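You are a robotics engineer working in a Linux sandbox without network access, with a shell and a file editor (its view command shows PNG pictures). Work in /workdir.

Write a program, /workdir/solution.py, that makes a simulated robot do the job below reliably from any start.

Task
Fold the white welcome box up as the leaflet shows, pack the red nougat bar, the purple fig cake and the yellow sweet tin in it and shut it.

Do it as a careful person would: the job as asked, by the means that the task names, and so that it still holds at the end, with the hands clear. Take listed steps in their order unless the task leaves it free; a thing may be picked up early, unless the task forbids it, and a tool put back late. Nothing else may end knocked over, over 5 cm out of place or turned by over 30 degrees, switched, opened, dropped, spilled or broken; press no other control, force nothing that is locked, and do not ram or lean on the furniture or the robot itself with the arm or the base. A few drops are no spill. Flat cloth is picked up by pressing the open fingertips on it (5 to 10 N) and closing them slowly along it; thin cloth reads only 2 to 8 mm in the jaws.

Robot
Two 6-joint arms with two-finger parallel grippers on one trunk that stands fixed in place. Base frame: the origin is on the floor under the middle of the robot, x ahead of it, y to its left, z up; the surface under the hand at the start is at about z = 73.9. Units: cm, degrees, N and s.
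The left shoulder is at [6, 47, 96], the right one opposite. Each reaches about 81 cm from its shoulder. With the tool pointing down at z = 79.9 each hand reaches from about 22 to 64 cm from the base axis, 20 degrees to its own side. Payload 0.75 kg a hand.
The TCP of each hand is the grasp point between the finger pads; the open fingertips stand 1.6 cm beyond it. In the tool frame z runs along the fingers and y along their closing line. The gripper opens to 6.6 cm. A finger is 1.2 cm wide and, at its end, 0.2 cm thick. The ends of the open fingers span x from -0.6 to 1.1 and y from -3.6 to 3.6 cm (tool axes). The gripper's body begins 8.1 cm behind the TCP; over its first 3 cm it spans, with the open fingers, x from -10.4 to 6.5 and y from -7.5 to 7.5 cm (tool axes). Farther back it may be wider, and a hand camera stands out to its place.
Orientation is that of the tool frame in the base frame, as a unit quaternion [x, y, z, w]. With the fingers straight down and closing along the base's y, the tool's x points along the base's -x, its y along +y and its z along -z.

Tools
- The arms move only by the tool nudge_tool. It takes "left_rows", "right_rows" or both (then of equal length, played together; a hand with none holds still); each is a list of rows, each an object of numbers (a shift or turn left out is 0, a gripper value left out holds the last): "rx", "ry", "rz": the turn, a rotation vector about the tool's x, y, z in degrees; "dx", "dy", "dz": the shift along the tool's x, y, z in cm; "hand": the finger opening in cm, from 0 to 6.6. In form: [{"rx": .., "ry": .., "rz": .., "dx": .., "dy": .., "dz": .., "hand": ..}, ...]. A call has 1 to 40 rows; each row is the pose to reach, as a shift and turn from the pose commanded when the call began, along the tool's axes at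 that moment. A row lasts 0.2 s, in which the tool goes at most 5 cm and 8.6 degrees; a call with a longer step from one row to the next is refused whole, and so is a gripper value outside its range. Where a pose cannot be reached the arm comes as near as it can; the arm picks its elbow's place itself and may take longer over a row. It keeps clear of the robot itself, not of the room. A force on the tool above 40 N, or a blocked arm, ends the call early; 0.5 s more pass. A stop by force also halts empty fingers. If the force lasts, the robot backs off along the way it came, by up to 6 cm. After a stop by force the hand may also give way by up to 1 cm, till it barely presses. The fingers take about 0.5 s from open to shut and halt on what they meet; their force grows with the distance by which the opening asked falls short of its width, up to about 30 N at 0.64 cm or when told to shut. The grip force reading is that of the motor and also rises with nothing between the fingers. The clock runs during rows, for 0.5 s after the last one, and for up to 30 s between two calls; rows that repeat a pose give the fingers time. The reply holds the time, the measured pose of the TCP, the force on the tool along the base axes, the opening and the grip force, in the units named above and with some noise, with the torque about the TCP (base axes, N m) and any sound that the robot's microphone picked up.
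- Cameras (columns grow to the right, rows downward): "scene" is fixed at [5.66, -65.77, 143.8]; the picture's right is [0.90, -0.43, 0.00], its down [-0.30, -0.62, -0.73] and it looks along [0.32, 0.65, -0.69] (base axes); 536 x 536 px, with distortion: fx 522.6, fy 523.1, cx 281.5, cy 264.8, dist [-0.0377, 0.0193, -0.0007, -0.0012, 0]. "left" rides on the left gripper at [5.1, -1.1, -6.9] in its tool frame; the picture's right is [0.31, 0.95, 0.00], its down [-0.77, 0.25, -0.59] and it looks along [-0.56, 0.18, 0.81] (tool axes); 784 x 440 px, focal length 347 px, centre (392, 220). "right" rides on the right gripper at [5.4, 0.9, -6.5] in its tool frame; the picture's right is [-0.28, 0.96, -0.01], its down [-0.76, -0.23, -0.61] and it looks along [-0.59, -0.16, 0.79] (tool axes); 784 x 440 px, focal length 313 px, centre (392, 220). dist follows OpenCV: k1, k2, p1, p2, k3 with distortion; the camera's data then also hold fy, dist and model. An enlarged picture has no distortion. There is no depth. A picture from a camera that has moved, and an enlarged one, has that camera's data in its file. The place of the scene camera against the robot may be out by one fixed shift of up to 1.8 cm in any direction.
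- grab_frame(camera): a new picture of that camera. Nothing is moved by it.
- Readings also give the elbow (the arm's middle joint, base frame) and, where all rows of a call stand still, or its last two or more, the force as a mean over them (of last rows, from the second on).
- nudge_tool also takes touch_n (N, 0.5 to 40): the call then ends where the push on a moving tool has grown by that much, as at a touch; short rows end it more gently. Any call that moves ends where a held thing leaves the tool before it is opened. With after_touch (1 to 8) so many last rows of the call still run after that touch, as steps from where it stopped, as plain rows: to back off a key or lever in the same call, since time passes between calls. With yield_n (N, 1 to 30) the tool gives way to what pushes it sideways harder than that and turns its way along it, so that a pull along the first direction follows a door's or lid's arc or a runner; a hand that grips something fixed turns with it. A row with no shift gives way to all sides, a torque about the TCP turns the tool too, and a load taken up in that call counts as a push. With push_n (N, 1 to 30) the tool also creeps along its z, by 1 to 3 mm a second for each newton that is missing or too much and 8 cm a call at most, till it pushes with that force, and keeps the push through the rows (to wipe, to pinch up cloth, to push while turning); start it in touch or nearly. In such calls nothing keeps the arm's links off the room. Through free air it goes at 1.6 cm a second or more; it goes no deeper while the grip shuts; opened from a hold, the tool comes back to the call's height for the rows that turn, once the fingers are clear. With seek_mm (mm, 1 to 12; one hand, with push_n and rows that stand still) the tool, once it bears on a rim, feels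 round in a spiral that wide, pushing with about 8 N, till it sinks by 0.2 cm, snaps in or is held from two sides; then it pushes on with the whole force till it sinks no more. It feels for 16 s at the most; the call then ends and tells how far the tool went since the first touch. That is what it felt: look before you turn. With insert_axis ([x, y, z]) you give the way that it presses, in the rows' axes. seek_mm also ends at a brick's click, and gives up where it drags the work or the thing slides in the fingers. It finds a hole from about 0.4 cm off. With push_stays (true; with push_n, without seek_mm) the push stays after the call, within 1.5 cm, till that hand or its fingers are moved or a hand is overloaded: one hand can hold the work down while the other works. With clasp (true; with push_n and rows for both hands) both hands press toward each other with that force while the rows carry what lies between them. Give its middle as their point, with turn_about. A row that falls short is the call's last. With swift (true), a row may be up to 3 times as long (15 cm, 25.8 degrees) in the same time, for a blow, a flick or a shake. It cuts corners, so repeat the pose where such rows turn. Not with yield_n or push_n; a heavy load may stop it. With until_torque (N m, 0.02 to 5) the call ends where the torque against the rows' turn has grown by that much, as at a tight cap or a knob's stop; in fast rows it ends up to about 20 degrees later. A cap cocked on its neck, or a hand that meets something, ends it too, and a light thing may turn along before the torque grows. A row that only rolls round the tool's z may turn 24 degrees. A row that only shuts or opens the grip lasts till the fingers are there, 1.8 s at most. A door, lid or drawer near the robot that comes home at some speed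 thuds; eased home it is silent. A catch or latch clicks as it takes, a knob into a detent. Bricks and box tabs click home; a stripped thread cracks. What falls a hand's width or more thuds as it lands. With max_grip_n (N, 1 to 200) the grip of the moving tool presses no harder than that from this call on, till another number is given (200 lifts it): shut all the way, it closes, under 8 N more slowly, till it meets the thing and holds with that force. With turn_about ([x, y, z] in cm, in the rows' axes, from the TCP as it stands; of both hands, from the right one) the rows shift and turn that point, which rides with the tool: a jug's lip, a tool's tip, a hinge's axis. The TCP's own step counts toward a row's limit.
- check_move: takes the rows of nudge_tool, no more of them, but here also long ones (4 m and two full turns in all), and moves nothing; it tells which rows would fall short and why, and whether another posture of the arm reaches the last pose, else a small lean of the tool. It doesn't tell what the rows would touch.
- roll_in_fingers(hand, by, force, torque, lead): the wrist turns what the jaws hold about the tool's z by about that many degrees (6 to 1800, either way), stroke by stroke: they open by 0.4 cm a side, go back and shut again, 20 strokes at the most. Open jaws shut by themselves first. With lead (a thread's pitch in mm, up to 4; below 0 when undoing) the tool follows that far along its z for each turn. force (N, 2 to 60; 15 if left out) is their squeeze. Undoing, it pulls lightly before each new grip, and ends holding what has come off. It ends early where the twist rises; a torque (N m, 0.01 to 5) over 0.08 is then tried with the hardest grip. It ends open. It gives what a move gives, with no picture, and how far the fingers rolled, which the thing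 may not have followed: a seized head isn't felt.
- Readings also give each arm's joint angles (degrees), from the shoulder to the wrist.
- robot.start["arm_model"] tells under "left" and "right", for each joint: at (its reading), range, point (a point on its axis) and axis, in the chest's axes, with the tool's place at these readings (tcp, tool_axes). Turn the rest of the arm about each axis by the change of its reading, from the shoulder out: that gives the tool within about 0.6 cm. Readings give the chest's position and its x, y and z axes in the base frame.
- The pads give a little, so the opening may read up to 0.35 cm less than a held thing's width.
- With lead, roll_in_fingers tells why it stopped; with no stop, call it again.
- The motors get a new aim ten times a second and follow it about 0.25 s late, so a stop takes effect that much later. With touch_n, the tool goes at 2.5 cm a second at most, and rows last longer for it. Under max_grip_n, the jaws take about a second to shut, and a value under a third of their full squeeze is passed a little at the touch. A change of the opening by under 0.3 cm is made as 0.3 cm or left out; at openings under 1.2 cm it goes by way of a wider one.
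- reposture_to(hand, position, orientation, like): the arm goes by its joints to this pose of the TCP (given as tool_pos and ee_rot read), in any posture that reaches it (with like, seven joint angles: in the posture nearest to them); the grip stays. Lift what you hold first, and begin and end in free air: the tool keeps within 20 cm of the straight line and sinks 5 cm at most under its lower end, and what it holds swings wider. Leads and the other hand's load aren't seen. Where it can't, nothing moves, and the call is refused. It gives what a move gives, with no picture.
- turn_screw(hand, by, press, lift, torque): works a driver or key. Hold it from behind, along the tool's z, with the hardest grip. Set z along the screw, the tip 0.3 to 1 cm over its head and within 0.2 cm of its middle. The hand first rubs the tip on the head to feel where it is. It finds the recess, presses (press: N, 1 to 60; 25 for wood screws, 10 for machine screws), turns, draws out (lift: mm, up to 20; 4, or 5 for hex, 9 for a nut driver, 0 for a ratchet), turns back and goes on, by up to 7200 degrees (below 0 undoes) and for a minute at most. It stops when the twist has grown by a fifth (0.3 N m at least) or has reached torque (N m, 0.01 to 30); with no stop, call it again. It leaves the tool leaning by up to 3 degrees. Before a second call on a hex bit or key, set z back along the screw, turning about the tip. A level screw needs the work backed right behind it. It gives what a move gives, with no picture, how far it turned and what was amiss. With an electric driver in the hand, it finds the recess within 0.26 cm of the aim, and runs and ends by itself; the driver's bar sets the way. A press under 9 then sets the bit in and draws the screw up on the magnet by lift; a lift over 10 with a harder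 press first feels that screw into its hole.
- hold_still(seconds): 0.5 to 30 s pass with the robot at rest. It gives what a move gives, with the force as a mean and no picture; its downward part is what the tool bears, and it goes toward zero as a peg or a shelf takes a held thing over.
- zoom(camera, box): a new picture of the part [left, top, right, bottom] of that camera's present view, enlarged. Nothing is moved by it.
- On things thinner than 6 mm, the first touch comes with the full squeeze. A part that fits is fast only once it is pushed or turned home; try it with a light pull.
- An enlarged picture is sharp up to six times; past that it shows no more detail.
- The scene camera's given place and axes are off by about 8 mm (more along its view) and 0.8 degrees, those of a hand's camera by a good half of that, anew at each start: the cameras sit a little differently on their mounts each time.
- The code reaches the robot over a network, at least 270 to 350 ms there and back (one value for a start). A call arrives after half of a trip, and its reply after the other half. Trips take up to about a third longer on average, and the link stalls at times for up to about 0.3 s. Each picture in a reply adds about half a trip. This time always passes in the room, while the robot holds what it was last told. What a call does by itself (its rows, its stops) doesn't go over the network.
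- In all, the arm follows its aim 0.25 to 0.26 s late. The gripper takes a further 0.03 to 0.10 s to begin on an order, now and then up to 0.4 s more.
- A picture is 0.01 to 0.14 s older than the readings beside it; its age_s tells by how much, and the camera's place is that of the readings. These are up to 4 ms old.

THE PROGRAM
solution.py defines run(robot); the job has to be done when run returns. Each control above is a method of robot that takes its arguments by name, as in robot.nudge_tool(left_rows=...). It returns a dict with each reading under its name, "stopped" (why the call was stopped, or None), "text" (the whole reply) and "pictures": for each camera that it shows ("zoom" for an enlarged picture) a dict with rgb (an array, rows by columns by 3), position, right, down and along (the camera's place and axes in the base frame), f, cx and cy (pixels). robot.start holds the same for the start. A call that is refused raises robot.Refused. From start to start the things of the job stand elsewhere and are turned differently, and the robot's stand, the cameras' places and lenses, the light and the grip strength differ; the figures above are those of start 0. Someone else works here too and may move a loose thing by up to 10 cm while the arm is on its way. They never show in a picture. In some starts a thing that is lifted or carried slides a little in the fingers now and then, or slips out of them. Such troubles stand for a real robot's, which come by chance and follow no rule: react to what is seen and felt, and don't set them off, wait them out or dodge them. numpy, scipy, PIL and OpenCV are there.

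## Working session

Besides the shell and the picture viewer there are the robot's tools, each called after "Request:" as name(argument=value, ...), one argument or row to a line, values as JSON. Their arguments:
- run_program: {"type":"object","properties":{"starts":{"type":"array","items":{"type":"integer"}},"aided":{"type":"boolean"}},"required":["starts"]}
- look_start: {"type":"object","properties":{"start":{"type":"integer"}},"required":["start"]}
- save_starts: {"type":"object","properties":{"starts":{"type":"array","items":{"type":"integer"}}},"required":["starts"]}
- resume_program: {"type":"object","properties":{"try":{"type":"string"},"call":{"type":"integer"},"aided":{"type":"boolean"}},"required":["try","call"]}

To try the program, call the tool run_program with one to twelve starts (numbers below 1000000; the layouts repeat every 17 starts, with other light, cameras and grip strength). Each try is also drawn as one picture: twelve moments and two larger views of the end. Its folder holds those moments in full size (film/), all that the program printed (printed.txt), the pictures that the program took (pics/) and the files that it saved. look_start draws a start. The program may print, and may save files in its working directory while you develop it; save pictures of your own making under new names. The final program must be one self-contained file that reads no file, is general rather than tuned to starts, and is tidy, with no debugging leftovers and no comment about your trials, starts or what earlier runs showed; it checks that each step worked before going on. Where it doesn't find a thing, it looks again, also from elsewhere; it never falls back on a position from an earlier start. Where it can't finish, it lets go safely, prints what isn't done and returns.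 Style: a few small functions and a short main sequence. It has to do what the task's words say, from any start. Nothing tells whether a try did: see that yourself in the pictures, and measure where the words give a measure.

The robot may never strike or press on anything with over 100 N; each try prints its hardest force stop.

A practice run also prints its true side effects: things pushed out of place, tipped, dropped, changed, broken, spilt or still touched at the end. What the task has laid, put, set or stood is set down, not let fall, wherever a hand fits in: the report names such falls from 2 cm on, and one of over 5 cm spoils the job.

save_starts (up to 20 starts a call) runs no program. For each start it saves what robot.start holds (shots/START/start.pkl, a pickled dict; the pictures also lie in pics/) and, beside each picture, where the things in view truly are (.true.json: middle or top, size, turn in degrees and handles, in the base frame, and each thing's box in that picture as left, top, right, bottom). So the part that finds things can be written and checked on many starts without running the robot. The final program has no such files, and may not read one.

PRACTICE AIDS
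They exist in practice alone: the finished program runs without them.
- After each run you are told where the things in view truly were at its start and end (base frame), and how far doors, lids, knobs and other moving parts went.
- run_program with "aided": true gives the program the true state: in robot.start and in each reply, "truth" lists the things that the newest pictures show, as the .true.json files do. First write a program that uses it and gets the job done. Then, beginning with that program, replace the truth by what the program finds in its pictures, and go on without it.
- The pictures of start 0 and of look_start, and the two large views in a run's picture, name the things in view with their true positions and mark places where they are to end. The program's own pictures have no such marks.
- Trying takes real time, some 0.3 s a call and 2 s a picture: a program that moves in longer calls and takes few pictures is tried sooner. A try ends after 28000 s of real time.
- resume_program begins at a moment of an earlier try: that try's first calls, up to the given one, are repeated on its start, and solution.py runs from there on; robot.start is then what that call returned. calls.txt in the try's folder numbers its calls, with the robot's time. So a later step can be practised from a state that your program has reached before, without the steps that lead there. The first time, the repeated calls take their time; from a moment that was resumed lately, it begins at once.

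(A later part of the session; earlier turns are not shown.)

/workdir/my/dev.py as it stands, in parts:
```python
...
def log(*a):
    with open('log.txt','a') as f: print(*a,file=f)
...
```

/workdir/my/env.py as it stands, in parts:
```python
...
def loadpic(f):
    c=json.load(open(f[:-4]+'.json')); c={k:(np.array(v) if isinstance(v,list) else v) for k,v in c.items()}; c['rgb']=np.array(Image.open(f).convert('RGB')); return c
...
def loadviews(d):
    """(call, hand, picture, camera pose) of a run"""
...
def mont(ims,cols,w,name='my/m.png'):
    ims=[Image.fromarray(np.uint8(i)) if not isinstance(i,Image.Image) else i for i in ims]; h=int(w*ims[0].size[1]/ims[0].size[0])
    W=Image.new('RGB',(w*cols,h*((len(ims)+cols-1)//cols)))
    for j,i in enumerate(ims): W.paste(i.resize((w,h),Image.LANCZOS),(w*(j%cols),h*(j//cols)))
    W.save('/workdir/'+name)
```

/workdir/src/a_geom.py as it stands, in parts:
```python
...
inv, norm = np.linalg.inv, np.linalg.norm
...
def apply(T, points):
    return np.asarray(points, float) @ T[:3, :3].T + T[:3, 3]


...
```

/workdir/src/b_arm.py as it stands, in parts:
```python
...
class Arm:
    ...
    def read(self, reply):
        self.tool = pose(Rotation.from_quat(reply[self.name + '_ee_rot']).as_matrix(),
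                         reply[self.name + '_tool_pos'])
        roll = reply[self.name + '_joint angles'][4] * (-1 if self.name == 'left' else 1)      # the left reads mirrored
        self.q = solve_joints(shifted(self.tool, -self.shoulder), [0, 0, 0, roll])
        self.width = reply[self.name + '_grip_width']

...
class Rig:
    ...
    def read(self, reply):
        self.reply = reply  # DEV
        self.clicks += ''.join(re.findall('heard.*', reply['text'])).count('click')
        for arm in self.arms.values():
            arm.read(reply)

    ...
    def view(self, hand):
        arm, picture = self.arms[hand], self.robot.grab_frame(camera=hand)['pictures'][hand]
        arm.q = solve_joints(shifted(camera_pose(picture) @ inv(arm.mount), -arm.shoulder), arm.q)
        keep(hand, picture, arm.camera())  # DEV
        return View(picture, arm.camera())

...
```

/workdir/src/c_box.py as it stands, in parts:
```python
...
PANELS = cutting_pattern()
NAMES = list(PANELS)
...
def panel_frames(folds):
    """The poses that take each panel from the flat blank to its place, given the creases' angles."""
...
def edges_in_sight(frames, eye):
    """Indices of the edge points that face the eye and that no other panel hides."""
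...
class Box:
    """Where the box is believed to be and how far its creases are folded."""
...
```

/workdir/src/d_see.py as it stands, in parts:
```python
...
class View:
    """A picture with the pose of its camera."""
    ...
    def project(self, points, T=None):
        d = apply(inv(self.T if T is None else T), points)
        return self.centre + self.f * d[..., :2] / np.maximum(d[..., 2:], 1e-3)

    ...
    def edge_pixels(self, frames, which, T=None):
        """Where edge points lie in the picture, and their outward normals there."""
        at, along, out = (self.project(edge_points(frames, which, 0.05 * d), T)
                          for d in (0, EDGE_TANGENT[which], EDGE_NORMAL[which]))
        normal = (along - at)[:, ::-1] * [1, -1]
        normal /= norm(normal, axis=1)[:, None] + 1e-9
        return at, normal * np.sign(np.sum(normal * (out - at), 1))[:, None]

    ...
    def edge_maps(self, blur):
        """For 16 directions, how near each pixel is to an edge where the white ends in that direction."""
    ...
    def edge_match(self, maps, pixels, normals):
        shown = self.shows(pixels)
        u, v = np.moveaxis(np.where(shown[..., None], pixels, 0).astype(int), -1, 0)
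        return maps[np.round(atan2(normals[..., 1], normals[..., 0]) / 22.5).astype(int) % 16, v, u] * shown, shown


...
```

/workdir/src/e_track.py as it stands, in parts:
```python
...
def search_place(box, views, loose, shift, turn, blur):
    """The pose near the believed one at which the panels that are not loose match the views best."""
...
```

```bash
cd /workdir && cat > my/lg.sh <<'E'
#!/bin/bash
# lg.sh RUNDIR [from-pattern] : compact log
grep -v '^~' /workdir/runs/$1/log.txt | sed -n "/${2:-.}/,\$p" | grep -v '^ *File\|~~~\|^Traceback' | sed 's/  */ /g; s/frontE/fE/g; s/backE/bE/g; s/side/s/g; s/front=/F=/g; s/top=/T=/g; s/inner=/I=/g; s/the force on the tool passed its limit.*/40N/; s/\[ /[/g; s/ \]/]/g' | cut -c1-${W:-170}
E
chmod +x my/lg.sh; echo == 8; tail -32 runs/069_start8/log.txt | grep -v '^ *File\|~~~' | cut -c1-150;  echo == 12; W=125 my/lg.sh 069_start12 'CHECKPOINT 1'; echo == 3;  W=125 my/lg.sh 069_start3 'CHECKPOINT 2'
```

```text
== 8
~  sweet yellow sweet tin [ 45.35  10.27  -0.01 135.56] 0.09 1.03
~grip yellow sweet tin 0 0 0
~  sweet yellow sweet tin [ 44.73  10.02  -1.66 117.26] 0.83 1.01
take yellow sweet tin [45.35 10.27] False -> [42.5 39. ]
~  sweet red nougat bar [34.67 35.36 -0.05 89.98] 0.06 0.97
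~  sweet purple fig cake [ 43.34  31.17  -1.01 179.76] 0.07 0.98
~  sweet red nougat bar [34.72 34.58 -0.01 90.53] 0.03 0.59
~  sweet yellow sweet tin [44.98 10.29  0.    3.87] 0.09 1.0
~  sweet red nougat bar [35.03 35.11 -0.7  90.05] 0.06 0.44
~  sweet purple fig cake [ 43.45  31.07  -0.53 180.13] 0.06 0.99
~  sweet yellow sweet tin [61.   20.17  7.27  3.31] 0.09 0.85
~  sweet yellow sweet tin [45.35 10.25 -0.01 88.77] 0.09 1.01
~grip yellow sweet tin 0 0 0
~  sweet yellow sweet tin [ 44.66  10.1   -1.85 117.22] 0.87 1.01
take yellow sweet tin [45.35 10.25] False -> [42.5 39. ]
Traceback (most recent call last):
<run_path>.Failed: the sweets cannot be set aside

== 12
CHECKPOINT 1 call 341 time 795.1
 see #347 0.87 [37.16 -12.79] -1.6 err [0.9 -0.2] fE-=0/-6
tuck back ear- bE-=158 1.13 0.4
 see #359 0.75 [37.19 -12.46] -1.0 err [0.9 -0.1] fE-=0/-6 bE-=89/87
tuck front ear- fE-=160 1.07 0.4
 see #371 0.78 [37.21 -12.5] -1.1 err [0.9 -0.1] fE-=90
 see #377 0.90 [33.55 -9.37] 0.1 err [0.9 -0.2] 
tuck back ear+ bE+=159 1.13 0.7
 see #389 0.74 [33.53 -9.09] 0.0 err [0.9 0.] bE+=90/87
tuck front ear+ fE+=163 1.05 0.7
 see #401 0.73 [33.56 -9.13] -0.0 err [1. -0.] fE+=89
CHECKPOINT 2 call 401 time 946.4
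 see #407 0.84 [34.75 -10.92] -0.4 err [0.8 -0.1] 
 see #424 0.75 [34.71 -10.87] -0.5 err [0.9 -0.1] F=47/45 T=20/15 I=17/26 s+=78 bE+=90/87 s-=79 bE-=88
 see #430 0.88 [34.66 -4.24] 1.1 err [1. -0.1] I=16/26
roll F=59 T=15 I=26 s+=90 s-=92 fE+=88 fE-=89 bE+=91 bE-=84 [34.3, -4.1, 73.5] 2.0 l [0.18 0.12 -0.02] [-7 6 4] 2.57 r [0.01 
roll F=84 T=20 I=33 s+=90 s-=92 fE+=89 fE-=90 bE+=91 bE-=85 [34.3, -4.1, 73.5] 2.0 l [-0.17 -0.31 0.03] [-7 7 2] 2.86 r [0.02
roll F=90 T=22 I=32 s+=90 s-=92 fE+=90 fE-=90 bE+=91 bE-=85 [34.3, -4.1, 73.5] 2.0 l [-0.18 -0.64 0.69] [-4 6 10] 4.09 r [0.0
roll F=90 T=23 I=30 s+=90 s-=92 fE+=90 fE-=90 bE+=91 bE-=85 [34.3, -4.1, 73.5] 2.0 l [0.96 -0.85 2.25] [1 3 20] 4.78 r [0.06 
roll F=90 T=27 I=27 s+=90 s-=92 fE+=90 fE-=90 bE+=91 bE-=85 [34.3, -4.1, 73.5] 2.0 l [2.26 -0.68 3.74] [-8 11 32] 4.82 r [0.0
roll F=90 T=33 I=26 s+=90 s-=92 fE+=91 fE-=90 bE+=90 bE-=86 [34.3, -4.1, 73.5] 1.0 l [2.72 -0.69 4.26] [-10 12 34] 4.14 r [0.
roll F=91 T=40 I=30 s+=90 s-=92 fE+=91 fE-=90 bE+=90 bE-=86 [34.3, -4.1, 73.5] 1.0 l [2.61 -0.61 3.94] [-9 12 31] 2.92 r [0.0
rolled F=88 T=74 I=25 s+=91 s-=92 fE+=90 fE-=90 bE+=90 bE-=86 [34.3, -4.1, 73.5] 2.0 l [2.51 -0.6 3.4] [-3 8 23] 1.38 r [-0.0
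 !! 453 stopped in row 7 (left hand): 40N
 !! STOPPED 
 (roll_front if box.folds['front'] < 80 else press_tabs)(rig, box)
 see #464 0.69 [36.18 -4.5] 2.2 err [1.1 -0.2] F=67/52 T=15/45 I=10/26 s+=78 bE+=87/84 s-=82 bE-=85/83
 see #470 0.82 [35.41 -4.16] 2.1 err [1.1 -0.2] F=66/51 T=15/45 I=9/26
roll F=51 T=45 I=26 s+=92 s-=92 fE+=88 fE-=89 bE+=88 bE-=83 [34.8, -3.9, 73.5] 3.0 l [0.03 -0.03 -0.] [-8 6 2] 1.7 r [0.01 -0
roll F=59 T=51 I=27 s+=92 s-=92 fE+=89 fE-=89 bE+=88 bE-=83 [34.8, -3.9, 73.5] 3.0 l [-0.31 -0.38 0.03] [-6 6 3] 2.09 r [0.02
roll F=52 T=71 I=37 s+=92 s-=92 fE+=88 fE-=89 bE+=88 bE-=83 [34.8, -3.9, 73.5] 3.0 l [-0.38 -0.42 0.13] [-5 6 5] 3.67 r [0.03
roll F=46 T=79 I=41 s+=92 s-=92 fE+=90 fE-=89 bE+=88 bE-=84 [34.9, -3.9, 73.5] 2.0 l [-0.22 -0.52 1.03] [-10 11 18] 4.65 r [0
roll F=47 T=79 I=41 s+=92 s-=92 fE+=94 fE-=89 bE+=91 bE-=85 [35.3, -4.3, 73.5] 0.0 l [0.5 -0.95 2.72] [-14 16 32] 4.94 r [0.2
 !! 487 stopped in row 2 (left hand): 40N
 !! STOPPED 
 (roll_front if box.folds['front'] < 80 else press_tabs)(rig, box)
 see #498 0.74 [37.1 -4.62] 1.1 err [1. -0.2] F=57/43 T=20/45 I=14/26 s+=78 bE+=88/84 s-=82 bE-=83/80
 see #504 0.80 [35.48 -4.04] 1.4 err [1.1 -0.1] F=57/43 T=19/45 I=13/26
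roll F=44 T=45 I=26 s+=91 s-=92 fE+=88 fE-=88 bE+=92 bE-=84 [35.1, -3.9, 73.5] 2.0 l [0.03 0.03 -0.1] [-9 5 2] 2.3 r [0.04 -0
roll F=64 T=52 I=27 s+=91 s-=92 fE+=88 fE-=89 bE+=92 bE-=85 [35.1, -3.9, 73.5] 2.0 l [-0.31 -0.38 -0.02] [-7 6 4] 2.69 r [0.0
roll F=53 T=76 I=38 s+=91 s-=92 fE+=88 fE-=89 bE+=92 bE-=85 [35.1, -3.9, 73.5] 2.0 l [-0.35 -0.28 0.12] [-5 6 6] 4.05 r [0.03
roll F=51 T=79 I=40 s+=91 s-=92 fE+=94 fE-=89 bE+=93 bE-=85 [35.2, -4.0, 73.5] 1.0 l [-0.01 -0.56 1.46] [-11 13 21] 4.82 r [0
 !! 519 stopped in row 4 (left hand): 40N
 !! STOPPED 
 (roll_front if box.folds['front'] < 80 else press_tabs)(rig, box)
 see #530 0.72 [37.4 -4.6] 0.5 err [1. -0.2] F=61/46 T=17/45 I=12/26 s+=78 bE+=91/87 s-=82 bE-=84/82
 see #536 0.80 [35.3 -4.07] 0.9 err [1. -0.2] F=61/46 T=17/45 I=11/26
roll F=46 T=45 I=26 s+=91 s-=92 fE+=88 fE-=88 bE+=92 bE-=82 [35.0, -3.9, 73.5] 2.0 l [0.11 0.14 -0.01] [-7 6 3] 2.06 r [0.07 
roll F=61 T=51 I=27 s+=91 s-=92 fE+=88 fE-=89 bE+=92 bE-=82 [35.0, -3.9, 73.5] 2.0 l [-0.3 -0.24 0.01] [-6 7 5] 2.36 r [0.08 
roll F=54 T=71 I=36 s+=91 s-=92 fE+=88 fE-=89 bE+=92 bE-=82 [35.0, -3.9, 73.5] 2.0 l [-0.29 -0.33 0.18] [-6 6 6] 3.83 r [0.08
roll F=51 T=79 I=40 s+=91 s-=92 fE+=95 fE-=89 bE+=94 bE-=82 [35.2, -4.0, 73.5] 1.0 l [0.07 -0.75 1.27] [-4 6 18] 4.77 r [0.14
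roll F=51 T=79 I=40 s+=91 s-=92 fE+=99 fE-=89 bE+=87 bE-=83 [35.4, -4.2, 73.5] 0.0 l [0.46 -0.89 2.88] [-15 17 32] 4.89 r [0.
 !! 553 stopped in row 2 (left hand): 40N
 !! STOPPED 
 (roll_front if box.folds['front'] < 80 else press_tabs)(rig, box)
 see #564 0.74 [37.18 -4.6] 0.6 err [1. -0.2] F=59/45 T=18/45 I=13/26 s+=78 bE+=86/82 s-=82 bE-=82/79
 see #570 0.83 [35.23 -4.04] 1.2 err [1. -0.1] F=59/45 T=18/45 I=12/26
roll F=45 T=45 I=26 s+=92 s-=92 fE+=88 fE-=88 bE+=91 bE-=85 [34.8, -3.8, 73.5] 2.0 l [0.04 0.1 0.02] [-8 4 3] 2.18 r [-0.01 -
roll F=62 T=52 I=27 s+=92 s-=92 fE+=89 fE-=89 bE+=91 bE-=85 [34.8, -3.8, 73.5] 2.0 l [-0.19 -0.33 0.04] [-6 6 3] 2.47 r [-0.0
roll F=53 T=73 I=37 s+=92 s-=92 fE+=89 fE-=89 bE+=91 bE-=85 [34.8, -3.8, 73.5] 2.0 l [-0.24 -0.32 0.2] [-5 6 5] 3.9 r [0. -0.
roll F=50 T=79 I=40 s+=92 s-=92 fE+=89 fE-=89 bE+=92 bE-=85 [34.9, -3.9, 73.5] 1.0 l [-0.02 -0.53 1.32] [-9 12 20] 4.81 r [0.
roll F=50 T=79 I=40 s+=92 s-=92 fE+=89 fE-=89 bE+=96 bE-=86 [35.2, -4.2, 73.5] 0.0 l [0.61 -0.8 2.92] [-13 17 33] 4.94 r [0.1
 !! 587 stopped in row 2 (left hand): 40N
 !! STOPPED 
 (roll_front if box.folds['front'] < 80 else press_tabs)(rig, box)
 see #598 0.73 [36.93 -4.61] 0.2 err [1. -0.2] F=58/45 T=21/45 I=13/26 s+=78 bE+=87/83 s-=82 bE-=84/81
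 see #604 0.81 [35.13 -4.23] 0.7 err [1. -0.1] F=58/45 T=21/45 I=13/26
roll F=45 T=45 I=26 s+=92 s-=92 fE+=88 fE-=88 bE+=67 bE-=82 [34.0, -4.0, 73.5] 0.0 l [0.12 0.05 -0.1] [-7 5 3] 2.45 r [0.36 -
roll F=62 T=53 I=27 s+=92 s-=92 fE+=89 fE-=89 bE+=67 bE-=82 [34.0, -4.0, 73.5] 0.0 l [0.09 -0.19 0.05] [-6 6 4] 2.75 r [0.37 
roll F=53 T=76 I=38 s+=92 s-=92 fE+=88 fE-=89 bE+=67 bE-=82 [34.0, -4.0, 73.5] 1.0 l [0.01 -0.25 0.17] [-6 6 5] 4.06 r [0.36 
roll F=51 T=79 I=39 s+=92 s-=92 fE+=92 fE-=89 bE+=68 bE-=82 [34.1, -4.1, 73.5] 0.0 l [0.2 -0.48 1.5] [-10 13 22] 4.83 r [0.41
 !! 619 stopped in row 4 (left hand): 40N
 !! STOPPED 
 (roll_front if box.folds['front'] < 80 else press_tabs)(rig, box)
 see #630 0.72 [34.96 -4.68] -2.2 err [1. -0.3] F=60/47 T=20/45 I=12/26 s+=78 bE+=71/69 s-=83 bE-=82/78
roll F=49 T=45 I=26 s+=86 s-=92 fE+=88 fE-=88 bE+=77 bE-=87 [34.3, -4.1, 73.5] -1.0 l [-0.01 0.08 -0.16] [-8 6 2] 2.3 r [0.24
roll F=64 T=53 I=28 s+=86 s-=92 fE+=88 fE-=89 bE+=77 bE-=87 [34.3, -4.1, 73.5] -1.0 l [-0.12 -0.24 0.03] [-7 6 4] 2.59 r [0.2
roll F=56 T=74 I=38 s+=86 s-=92 fE+=89 fE-=89 bE+=77 bE-=87 [34.3, -4.1, 73.5] -1.0 l [-0.16 -0.28 0.23] [-5 6 7] 3.95 r [0.2
roll F=60 T=77 I=39 s+=90 s-=92 fE+=105 fE-=89 bE+=75 bE-=87 [34.3, -4.1, 73.5] -1.0 l [-0.11 -0.87 1.52] [-8 9 19] 4.72 r [0
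roll F=64 T=74 I=42 s+=90 s-=92 fE+=128 fE-=89 bE+=75 bE-=87 [34.5, -4.2, 73.5] -2.0 l [0.18 -1.21 3.06] [-16 14 32] 4.91 r [
 !! 647 stopped in row 2 (left hand): 40N
 !! STOPPED 
 (roll_front if box.folds['front'] < 80 else press_tabs)(rig, box)
 see #658 0.69 [36.08 -4.46] -0.8 err [1. -0.2] F=64/52 T=20/45 I=11/26 s+=78 bE+=73/70 s-=83 bE-=84/81
 try: main(SPY)
 stages(robot,0,7)
 STEPS[i-1][1](rig,box); checkpoint(i,(rig,box))
 repeat(rig, stroke, locked, 8, 'the front wall does not lock')
 raise Failed(what)
<run_path>.Failed: the front wall does not lock

== 3
CHECKPOINT 2 call 454 time 1115.8
 see #460 0.79 [34.93 -11.28] -0.7 err [0.7 -0.3] 
 see #477 0.82 [35.01 -11.19] 0.1 err [0.7 -0.1] F=47 T=20/15 I=16/24 s+=79 bE+=93/90 s-=76 bE-=95/91
 see #483 0.87 [35.06 -4.14] -0.1 err [0.8 -0.2] I=16/24
roll F=60 T=15 I=24 s+=92 s-=92 fE+=91 fE-=89 bE+=77 bE-=91 [33.9, -3.9, 74.9] 0.0 l [0.22 0.22 -0.08] [-7 6 1] 2.56 r [0.48 
roll F=85 T=21 I=30 s+=92 s-=92 fE+=91 fE-=90 bE+=78 bE-=91 [33.9, -3.9, 74.9] 0.0 l [-0.1 -0.22 0.02] [-5 7 3] 2.84 r [0.48 
roll F=90 T=24 I=31 s+=92 s-=92 fE+=91 fE-=90 bE+=78 bE-=91 [33.9, -3.9, 74.9] 0.0 l [-0.17 -0.47 0.57] [-7 8 10] 4.1 r [0.49
roll F=91 T=35 I=24 s+=92 s-=92 fE+=91 fE-=90 bE+=78 bE-=91 [34.0, -3.9, 74.9] 0.0 l [-0.05 -0.89 2.08] [-14 15 26] 4.82 r [0
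 !! 498 stopped in row 4 (left hand): 40N
 !! STOPPED 
 (roll_front if box.folds['front'] < 80 else press_tabs)(rig, box)
 see #509 0.74 [34.7 -7.22] -4.8 err [0.7 -0.4] F=58/51 T=18/31 I=15/24 s+=79 bE+=85/81 s-=76 bE-=96/92
 see #515 0.75 [35.17 -3.82] -4.8 err [0.8 -0.2] F=58/50 T=18/31 I=15/24
roll F=56 T=31 I=24 s+=92 s-=92 fE+=91 fE-=89 bE+=70 bE-=92 [34.0, -3.5, 74.9] -5.0 l [0.14 0.21 -0.08] [-9 6 1] 2.3 r [0.53 
roll F=74 T=39 I=29 s+=92 s-=92 fE+=91 fE-=89 bE+=70 bE-=92 [34.0, -3.5, 74.9] -5.0 l [-0.43 -0.38 -0.06] [-6 8 3] 2.59 r [0.
roll F=75 T=58 I=37 s+=92 s-=92 fE+=91 fE-=89 bE+=70 bE-=92 [34.0, -3.5, 74.9] -5.0 l [-0.43 -0.69 0.41] [-7 5 8] 4.0 r [0.55
roll F=73 T=73 I=43 s+=92 s-=92 fE+=91 fE-=89 bE+=70 bE-=92 [34.1, -3.5, 74.9] -5.0 l [-0.25 -0.99 1.35] [-7 6 17] 4.75 r [0.
roll F=81 T=69 I=55 s+=92 s-=92 fE+=91 fE-=89 bE+=70 bE-=92 [34.1, -3.5, 74.9] -5.0 l [-0.18 -1.48 2.6] [-12 9 27] 4.79 r [0.
roll F=84 T=78 I=49 s+=92 s-=92 fE+=90 fE-=90 bE+=70 bE-=93 [34.1, -3.5, 74.9] -5.0 l [-0.16 -1.73 3.01] [-13 10 28] 4.21 r [
roll F=87 T=85 I=52 s+=92 s-=92 fE+=90 fE-=90 bE+=71 bE-=93 [34.1, -3.5, 74.9] -5.0 l [-0.15 -1.7 2.4] [-10 6 20] 2.99 r [0.6
rolled F=89 T=98 I=56 s+=92 s-=92 fE+=90 fE-=90 bE+=71 bE-=93 [34.1, -3.5, 74.9] -5.0 l [-0.12 -1.48 1.67] [-7 6 15] 1.37 r [
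squeeze F=89 T=98 I=56 s+=92 s-=92 fE+=90 fE-=90 bE+=71 bE-=96 [34.3, -4.0, 74.9] -7.0 l [0.37 -1.35 2.59] [6 -11 13] 0.0 r [
press F=91 T=98 I=54 s+=91 s-=91 fE+=90 fE-=90 bE+=71 bE-=84 [34.3, -4.0, 74.9] -8.0 l [0.33 -1.51 2.75] [-8 6 25] 0.0 r [-0.
 see #556 0.10 [39.18 -2.25] -1.7 err [7.3 -13.1] F=89/52 T=92/59 I=94/30 s+=92/79 bE+=60/89 s-=90/76 bE-=95/91
 see #556 0.11 [46.03 8.97] -3.9 err [14.1 -1.8] F=8/52 T=9/59 I=6/30 s+=80 bE+=98/89 s-=83/76 bE-=99/91
 see #560 0.09 [37.09 -0.45] 7.4 err [5.2 -11.2] F=74/52 T=24/59 I=15/30 s+=77 bE+=60/89 s-=72/76 bE-=100/91
 see #560 0.15 [44.29 5.79] -14.1 err [12.4 -5.] F=69/52 T=79/59 I=54/30 s+=86/79 bE+=60/89 s-=80/76 bE-=87/91
 see #564 0.10 [36.09 -4.79] -1.0 err [4.2 -15.6] F=47/52 T=49/59 I=33/30 s+=76/79 bE+=63 s-=77 bE-=94/91
 see #564 0.13 [35.97 -12.85] 48.2 err [4.1 -23.6] F=54/52 T=20/59 I=15/30 s+=83/79 bE+=72 s-=76 bE-=60/91
e 1511, in run
 try: main(SPY)
 stages(robot,0,7)
 STEPS[i-1][1](rig,box); checkpoint(i,(rig,box))
 repeat(rig, stroke, locked, 8, 'the front wall does not lock')
 if check():
 look(rig, box, HANDS, SPRUNG + [ROLLED], angles('back ear+', 60, 100), angles('back ear-', 60, 100))
 raise Failed('the box cannot be made out')
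<run_path>.Failed: the box cannot be made out
```

```bash
cd /workdir
python3 - <<'E'
exec(open('/workdir/my/env.py').read())
from PIL import ImageDraw
ims=[]
for d,cs in (('069_start12',(497,498)),('069_start1',(512,513)),('069_start5',(616,617))):
    V={v[0]:v for v in loadviews('runs/'+d)}
    for c in cs:
        i=Image.open(V[c][2]).convert('RGB'); ImageDraw.Draw(i).text((5,5),f'{d} {c} {V[c][1]}',fill=(255,0,0),font_size=24); ims.append(i)
mont(ims,2,700)
E
```

```text
(no output)
```

View /workdir/my/m.png

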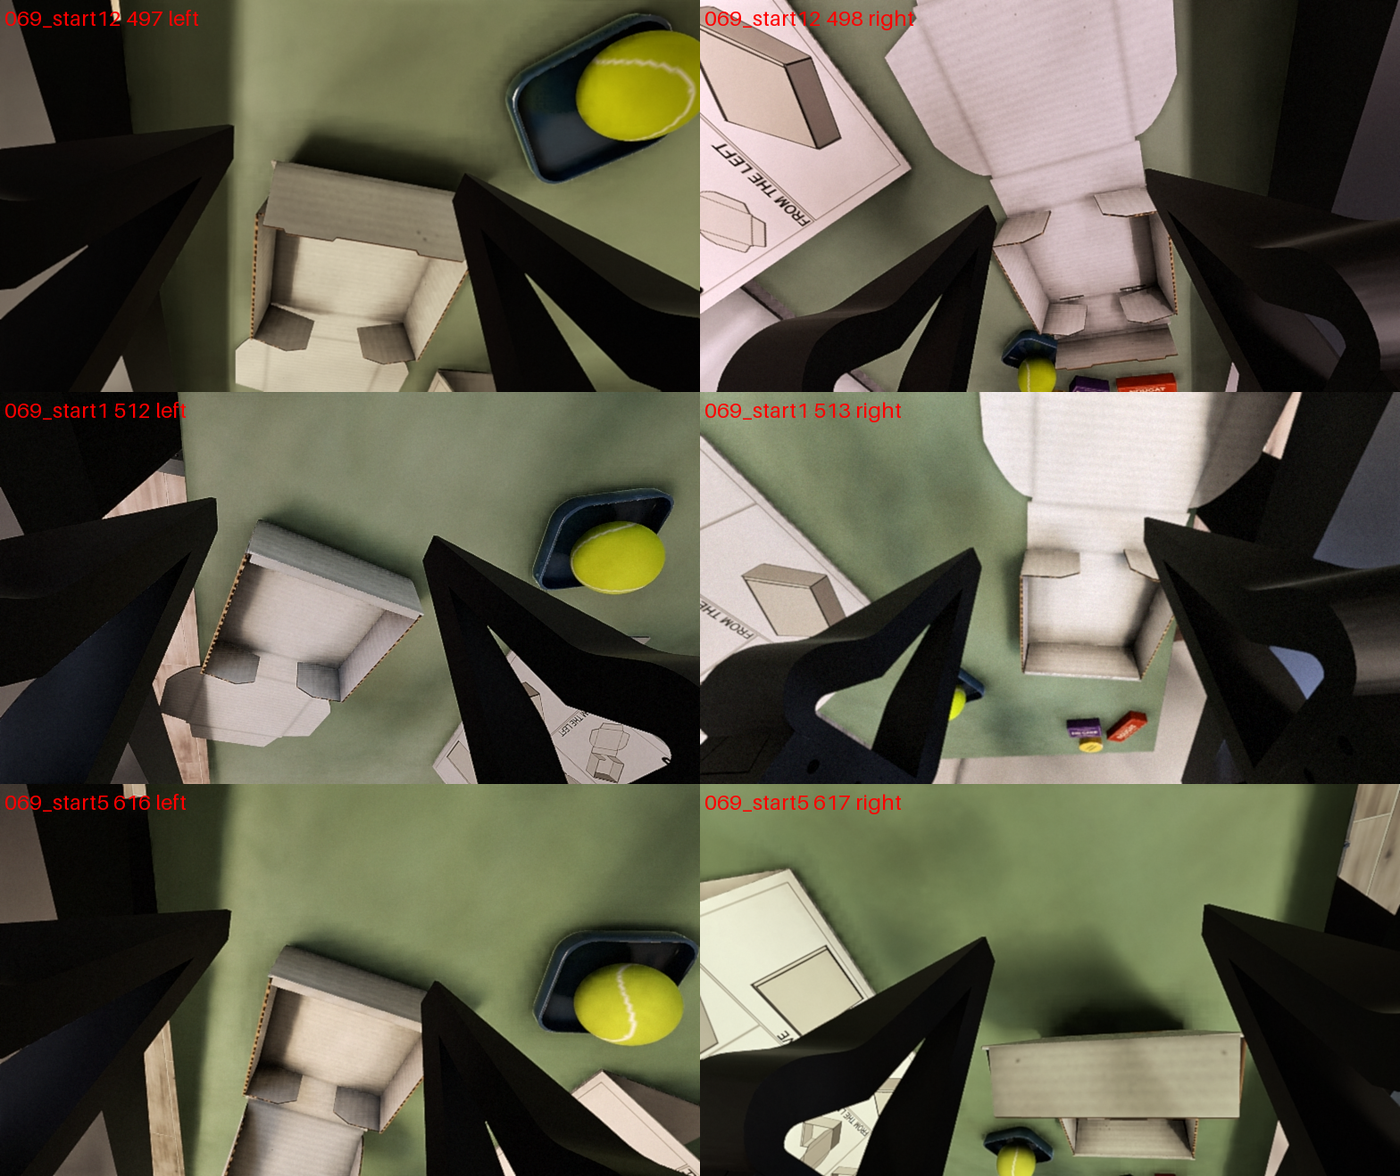

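```bash
cd /workdir && cat > my/trk.py <<'E'
exec(open('/workdir/my/env.py').read())
def loadtracks(d):
    V={v[0]:v for v in loadviews(d)}; out=[]; known={}
    with open(d+'/tracks.pkl','rb') as f:
        while True:
            try: n,k,before,groups,t,b=pickle.load(f)
            except EOFError: break
            if all(c in V for c in range(n-k+1,n+1)):
                out.append(dict(d=d,n=n,V=[V[c] for c in range(n-k+1,n+1)],before=before,groups=groups,t=t,b=b))
    return out
def views_of(r): return [View(loadpic(v[2]),v[3]) for v in r['V']]
CORN=[np.c_[PANELS[n][3],np.zeros(len(PANELS[n][3]))] for n in NAMES]
def fold_err(a,b,names):
    A,B=panel_frames(a),panel_frames(b)
    return max(norm(apply(A[i],CORN[i])-apply(B[i],CORN[i]),axis=1).max() for i in [NAMES.index(n) for n in names])
E
cat > my/t2.py <<'E'
exec(open('/workdir/my/trk.py').read())
import multiprocessing as mp
cv2.setNumThreads(1)
def render(view,frames,step=4):
    u,v=[(np.arange(0,n,step,dtype=np.float32)+step/2-c)/view.f for n,c in zip(view.size,view.centre)]
    labels,nearest=np.zeros((len(v),len(u)),np.uint8),np.zeros((len(v),len(u)),np.float32)
    for i,F in enumerate(frames):
        px=np.clip(view.project(apply(F,CORN[i]))/step-0.5,-1e4,1e4)
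        mask=cv2.fillPoly(np.zeros_like(labels),[np.int32(px*8)],1,shift=3)
        G=inv(view.T)@F; n=G[:3,2]/(G[:3,2]@G[:3,3]+1e-9)
        near=mask*np.float32(n[0]*u+(n[1]*v+n[2])[:,None])
        labels[near>nearest]=i+1; nearest=np.maximum(near,nearest)
    return labels
def work(r):
    views=views_of(r); box=Box(r['before'][0]); box.folds=dict(r['before'][1]); loose=[n for g in r['groups'] for n in g[0]]
    box.T=search_place(box,views,loose,3.5,12,3)
    if r['b'] and norm(box.T[:2,3]-r['b']['centre'][:2])>2.5: return []
    maps=[v.edge_maps(3) for v in views]; out=[]
    small=lambda a:cv2.resize(np.float32(a),(196,110),interpolation=cv2.INTER_AREA)
    for g in r['groups']:
        names=list(g[0])
        if not all(n in r['t'] for n in names): continue
        E=[];L=[]
        for f in g:
            frames=box.T@panel_frames({**box.folds,**f}); e=np.zeros(3)
            for v,m in zip(views,maps):
                px,nn=v.edge_pixels(frames,edges_in_sight(frames,v.T[:3,3]))
                a,sh=v.edge_match(m,px,nn); b,_=v.edge_match(m,px,-nn); e+=[a.sum(),np.maximum(a,b).sum(),sh.sum()]
            E.append(e); L.append([render(v,frames) for v in views])
        T={**box.folds,**{n:r['t'][n] for n in names}}
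        err=np.array([fold_err({**box.folds,**f},T,names) for f in g])
        out.append(dict(d=r['d'],n=r['n'],g=g,t={n:r['t'][n] for n in names},E=np.array(E),L=zlib.compress(np.array(L).tobytes()),err=err,rgb=[small(v.rgb) for v in views],robot=[small(v.robot) for v in views]))
        box.folds.update(g[err.argmin()])
    return out
R=[r for d in sys.argv[1:] for r in loadtracks(d) if r['groups']]
print(len(R))
with mp.Pool(2) as p: D=sum(p.map(work,R,1),[])
pickle.dump(D,open('my/hyp.pkl','wb')); print(len(D))
E
time OMP_NUM_THREADS=1 python3 my/t2.py runs/069_start{1,3,5,12}
```

```text
118
144
real	0m49.737s
user	1m34.099s
sys	0m3.333s
```

```bash
cd /workdir && cat > my/t3.py <<'E'
import pickle,zlib,numpy as np,cv2,itertools
D=pickle.load(open('my/hyp.pkl','rb'))
for d in D:
    L=np.frombuffer(zlib.decompress(d['L']),np.uint8).reshape(len(d['g']),len(d['rgb']),110,196); S=np.zeros((len(L),3))
    for j,(rgb,rob) in enumerate(zip(d['rgb'],d['robot'])):
        r,g,b=np.moveaxis(np.log(rgb+5),2,0); gr=g-(r+b)/2; I=np.log(rgb.mean(2)+25); ok=rob<.3
        cover=(L[:,j]>0).mean(0); near=cv2.dilate(np.uint8(cover>0),np.ones((21,21)))>0
        card=np.median(gr[(cover>.9)&ok]); table=np.percentile(gr[(cover==0)&ok&near],70)
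        like=np.clip(2-4*(gr-card)/(table-card),-1,1)*ok
        X=np.c_[I[ok&near],3*gr[ok&near]]
        for i in range(len(L)):
            l=L[i,j]; S[i,0]+=np.minimum(like,0)[l>0].sum(); S[i,1]+=np.maximum(like,0)[l>0].sum()
            l=l[ok&near]; n=np.bincount(l)+1e-9
            m=np.c_[[np.bincount(l,x)/n for x in X.T]].T
            S[i,2]-=np.minimum(abs(X-m[l])[l>0,0]/.2,1).sum()+.5*(l==0).sum()
    d['S']=S
def ev(w,show=False):
    bad=[];tot=0
    for d in D:
        s=np.c_[d['E'],d['S']]@w; i=s.argmax(); e=d['err'][i]-d['err'].min(); tot+=min(e,3)
        if e>.8: bad.append((d['d'][9:],d['n'],{k:round(v) for k,v in d['g'][i].items() if 'side' not in k or len(d['t'])==1},[round(v) for v in d['t'].values()][:3],round(e,1)))
    if show: [print(*b) for b in bad]
    return len(bad),round(tot,1)
pickle.dump([{k:d[k] for k in ('d','n','g','t','E','S','err')} for d in D],open('my/hyp2.pkl','wb'))
print(ev([1,0,-.2,0,0,0]))
res=[]
for w in itertools.product((0,.5,1),(0,.5,1),(-.1,-.2,-.3,-.4),(0,.1,.3,1),(0,.03,.1,.3),(0,.1,.3)):
    res.append((ev(w)[::-1],w))
for r in sorted(res)[:8]: print(r)
for r in [r for r in sorted(res) if r[1][5]==0][:5]: print(r)
ev(sorted(res)[0][1],True)
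E
time python3 my/t3.py
```

```text
(7, np.float64(41.0))
((np.float64(22.8), 2), (1, 1, -0.1, 0.3, 0.03, 0))
((np.float64(24.8), 3), (1, 1, -0.2, 0.3, 0.03, 0))
((np.float64(25.0), 3), (0.5, 0.5, -0.3, 0.1, 0.1, 0))
((np.float64(25.0), 3), (0.5, 1, -0.4, 0.1, 0.3, 0))
((np.float64(25.0), 4), (0.5, 1, -0.2, 0.3, 0.1, 0))
((np.float64(25.1), 3), (0.5, 1, -0.4, 0.1, 0.1, 0))
((np.float64(25.2), 3), (0.5, 1, -0.4, 0.1, 0.1, 0.1))
((np.float64(25.2), 4), (0.5, 1, -0.1, 0.3, 0.3, 0.1))
((np.float64(22.8), 2), (1, 1, -0.1, 0.3, 0.03, 0))
((np.float64(24.8), 3), (1, 1, -0.2, 0.3, 0.03, 0))
((np.float64(25.0), 3), (0.5, 0.5, -0.3, 0.1, 0.1, 0))
((np.float64(25.0), 3), (0.5, 1, -0.4, 0.1, 0.3, 0))
((np.float64(25.0), 4), (0.5, 1, -0.2, 0.3, 0.1, 0))
start3 217 {'back ear+': 21} [11] 0.9
start12 309 {'back ear-': 48} [-1] 4.6
real	0m3.061s
user	0m3.101s
sys	0m0.060s
```

```bash
cd /workdir && cat > my/t4.py <<'E'
import pickle,numpy as np
D=pickle.load(open('my/hyp2.pkl','rb'))
W=[(1,0,-.2,0,0,0),(1,0,-.2,.1,.1,0),(.5,.5,-.3,.1,.1,0),(0,0,0,.1,.1,0),(0,0,0,0,0,1),(.5,.5,-.2,.15,.05,0)]
for d in D:
    I=[(np.c_[d['E'],d['S']]@w).argmax() for w in W]
    if max(d['err'][I][[0,1,2,5]])>1.0: print(d['d'][9:],d['n'],list(d['t'])[0],[round(v) for v in d['t'].values()][:3],'min %.1f'%d['err'].min(),np.round(d['err'][I],1))
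E
python3 my/t4.py; python3 - <<'E'
exec(open('/workdir/my/env.py').read())
D=pickle.load(open('my/hyp.pkl','rb')); ims=[]
for d in D[::9]:
    L=np.frombuffer(zlib.decompress(d['L']),np.uint8).reshape(len(d['g']),len(d['rgb']),110,196); j=len(ims)%len(d['rgb'])
    rgb,rob=d['rgb'][j],d['robot'][j]
    r,g,b=np.moveaxis(np.log(rgb+5),2,0); gr=g-(r+b)/2; ok=rob<.3
    cover=(L[:,j]>0).mean(0); near=cv2.dilate(np.uint8(cover>0),np.ones((21,21)))>0
    card=np.median(gr[(cover>.9)&ok]); table=np.percentile(gr[(cover==0)&ok&near],70)
    like=np.clip(2-4*(gr-card)/(table-card),-1,1)*ok
    ims.append(np.dstack([127+127*like]*3))
mont(ims[:16],4,294)
E
```

```text
start3 251 back ear- [24] min 0.0 [1.5 0.  0.  0.3 1.8 0. ]
start3 261 back ear- [68] min 2.0 [4.5 2.  2.  2.  6.3 2. ]
start3 269 back ear- [66] min 1.8 [1.8 1.8 1.8 4.6 4.6 1.8]
start3 287 back ear- [66] min 1.8 [4.9 1.8 2.1 1.8 2.1 2.1]
start3 301 back ear- [43] min 0.1 [3.9 3.9 4.4 4.4 0.7 4.4]
start5 741 back [31, 19] min 0.1 [2.3 0.4 0.4 1.7 0.4 0.4]
start12 289 side- [79] min 0.1 [6.6 0.1 0.1 0.1 0.9 0.1]
start12 309 back ear- [-1] min 0.1 [4.4 4.7 4.7 4.7 0.7 4.7]
```

View /workdir/my/m.png

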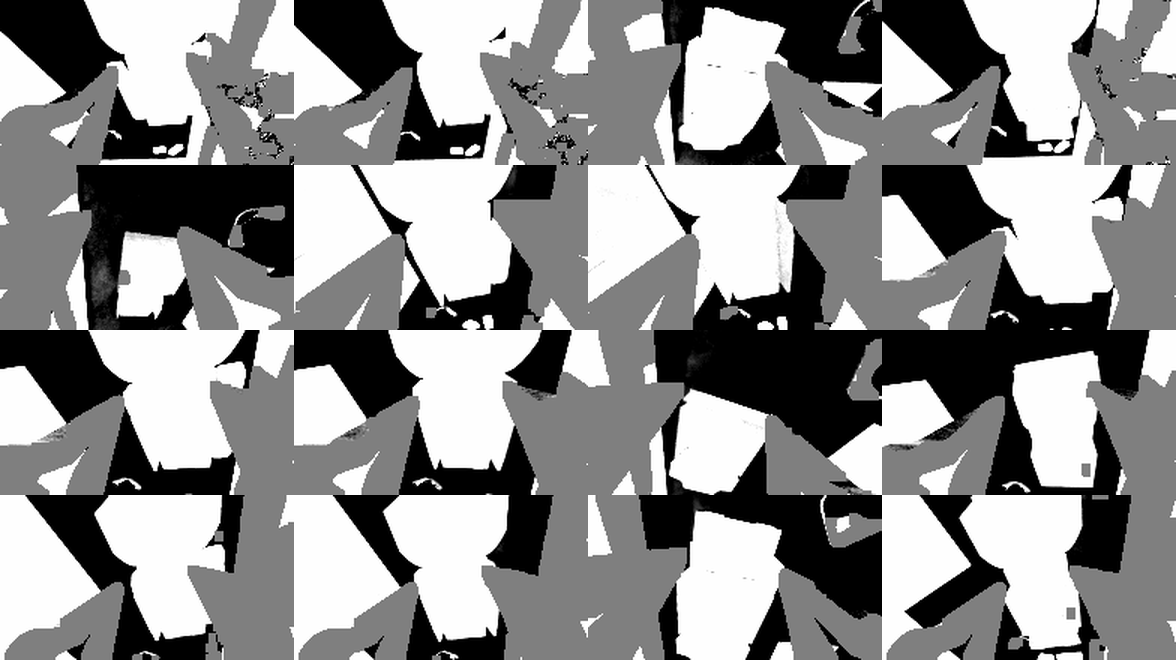

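```bash
cd /workdir && python3 - <<'E'
import pickle,numpy as np
D=pickle.load(open('my/hyp2.pkl','rb'))
W=[(1,0,-.2,0,0,0),(1,0,-.2,.1,.1,0),(0,0,0,.1,.1,0)]
for d in D:
    I=[(np.c_[d['E'],d['S']]@w).argmax() for w in W]
    if list(d['t'])[0] in('front','back'): print(d['d'][9:],d['n'],[round(v) for v in d['t'].values()][:3],'min %.1f'%d['err'].min(),np.round(d['err'][I],1))
E
python3 - <<'E'
exec(open('/workdir/my/trk.py').read())
for s in (1,5):
  for r in loadtracks(f'runs/069_start{s}'):
    if r['n'] in (513,617,647,677): print(s,r['n'],r['t'])
E
W=125 my/lg.sh 069_start3 'CHECKPOINT 0' | sed '/CHECKPOINT 2/q'
```

```text
start1 551 [90, 84, 95] min 0.1 [0.1 0.1 0.1]
start5 741 [31, 19] min 0.1 [2.3 0.4 1.7]
1 513 {'top': 75.1, 'front ear-': 89.6, 'back ear+': 88.3, 'wing+': 0.8, 'lid': 0.0, 'front': 89.6, 'inner': 103.9, 'back': -0.0, 'back ear-': 79.5, 'front ear+': 89.6, 'flap': 0.6}
5 617 {'flap': 59.5, 'top': 82.5, 'lid': 18.9, 'front ear-': 89.6, 'front': 89.5, 'inner': 96.6, 'wing-': 96.9, 'wing+': 90.8, 'front ear+': 89.6, 'side-': 91.1, 'side+': 90.7}
5 647 {'flap': 59.5, 'lid': 19.3, 'top': 82.1, 'front ear-': 89.6, 'wing+': 90.8, 'wing-': 96.8, 'front': 89.5, 'inner': 97.0, 'front ear+': 89.6, 'side-': 90.6, 'side+': 90.6}
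5 677 {'flap': 59.4, 'lid': 19.5, 'top': 82.2, 'front ear-': 89.6, 'wing+': 90.8, 'wing-': 96.8, 'front': 89.5, 'inner': 96.9, 'front ear+': 89.6, 'side-': 90.9}
CHECKPOINT 0 call 162 time 375.3
 see #172 0.93 [33.78 -13.64] -1.6 err [0.8 -0.1] 
prise back ear+ [-0.07 -0.15 -0.11] w 5.51 6.9 bE+=53
 see #182 1.00 [33.22 -13.39] 0.9 err [0.7 -0.4] s+=-1 bE+=23
prise s+ [-0.07 0.09 -0.1] w 4.54 6.0 s+=41
 see #190 0.98 [32.37 -13.39] 0.0 err [0.7 -0.3] s+=17 bE+=24
 see #196 0.99 [33.6 -14.04] -0.7 err [0.7 -0.3] 
prise s+ [-0.18 0.12 -0.12] w 4.5 6.8 s+=70
 see #204 0.97 [32.93 -14.22] -1.6 err [0.7 -0.3] s+=35 bE+=24
 see #210 0.97 [33.84 -15.08] -2.1 err [0.6 -0.3] 
over s+ 135 s+=122 0.9 [4.6, 1.0, 19.9]
 see #217 0.88 [32.03 -15.15] -1.1 err [0.7 -0.2] s+=66 bE+=11
 see #223 0.96 [34.35 -15.42] -1.9 err [0.8 -0.3] 
 !! 226 stopped in row 20 (right hand): the held thing left the tool; the commanded pose is now the measured one
over s+ 150 s+=138 2.02 [2.9, -4.1, 15.4]
 see #233 0.97 [33.49 -15.47] -1.3 err [0.7 -0.4] s+=78 bE+=0
 see #239 0.99 [37.58 -13.82] -2.4 err [0.7 -0.3] 
 !! 244 stopped in row 16 (right hand): 40N
 !! STOPPED 
 prise(rig, box, ear, sign * 10.9, 5.66, sign, 14, 0.25 * sign)
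 see #251 0.95 [37.91 -12.87] -2.6 err [0.7 -0.4] s-=-1 bE-=8/24
prise back ear- [-0.06 0.03 0.01] w 1.94 0.6 bE-=122
 see #261 0.95 [37.69 -14.21] -3.1 err [0.7 -0.3] s-=-0 bE-=24/68
prise s- [-0.03 0.12 -0.01] w 4.57 6.2 s-=61
 see #269 0.98 [37.31 -14.22] -7.6 err [0.6 -0.3] s-=27 bE-=9/66
 see #279 0.86 [37.81 -13.55] -2.6 err [0.8 -0.1] bE-=9/66
prise s- [-0.08 0.16 -0.01] w 3.49 5.8 s-=92
 see #287 0.85 [38.79 -13.59] -2.3 err [0.7 -0.3] s-=3 bE-=48/66
 see #293 0.81 [37.48 -14.14] -2.3 err [0.7 -0.3] bE-=48/66
prise s- [-0.03 0.17 0.] w 3.53 6.5 s-=86
 see #301 0.94 [37.34 -11.93] -9.0 err [0.6 -0.2] s-=45 bE-=44
 see #311 0.87 [37.38 -14.59] -3.1 err [0.8 -0.1] 
over s- 135 s-=107 1.87 [-13.0, -10.1, 26.4]
 see #318 0.80 [39.71 -14.89] -4.3 err [0.7 -0.4] s-=60 bE-=33
 see #328 0.81 [37.64 -14.83] -2.3 err [0.7 -0.] 
over s- 150 s-=110 1.58 [-7.9, -4.6, 23.4]
 see #335 0.80 [40.46 -15.61] -6.4 err [0.7 -0.4] s-=61 bE-=33
 see #345 0.78 [37.96 -14.98] -2.9 err [0.8 0.] 
over s- 150 s-=120 1.44 [1.4, 4.3, 19.3]
 see #352 0.84 [40.19 -15.63] -5.4 err [0.7 -0.3] s-=67 bE-=25
 see #362 0.81 [37.82 -14.92] -2.8 err [0.7 -0.] 
 !! 365 stopped in row 22 (right hand): the held thing left the tool; the commanded pose is now the measured one
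over s- 150 s-=127 1.8 [-5.2, -3.5, 22.5]
 see #371 0.90 [39.51 -15.43] -4.1 err [0.7 -0.3] s-=72 bE-=17
 see #381 0.82 [37.67 -14.99] -2.5 err [0.8 -0.1] 
 !! 384 stopped in row 22 (right hand): the held thing left the tool; the commanded pose is now the measured one
over s- 150 s-=132 1.91 [-4.2, -3.1, 21.7]
 see #390 0.92 [39.1 -15.53] -4.3 err [0.6 -0.3] s-=76 bE-=9
CHECKPOINT 1 call 390 time 946.2
 see #400 0.83 [37.54 -12.68] -1.9 err [0.7 -0.1] 
tuck back ear- bE-=157 1.01 0.5
 see #412 0.80 [37.55 -12.46] -1.3 err [0.7 -0.1] bE-=96/92
tuck front ear- fE-=161 1.12 1.0
 see #424 0.82 [37.47 -12.53] -1.6 err [0.8 -0.] fE-=89
 see #430 0.87 [33.78 -9.45] 0.0 err [0.8 -0.2] 
tuck back ear+ bE+=165 1.44 0.6
 see #442 0.81 [33.66 -8.95] 0.1 err [0.8 -0.1] bE+=95/90
tuck front ear+ fE+=164 1.12 0.5
 see #454 0.78 [33.56 -9.07] 0.0 err [0.8 0.] fE+=92
CHECKPOINT 2 call 454 time 1115.8
```

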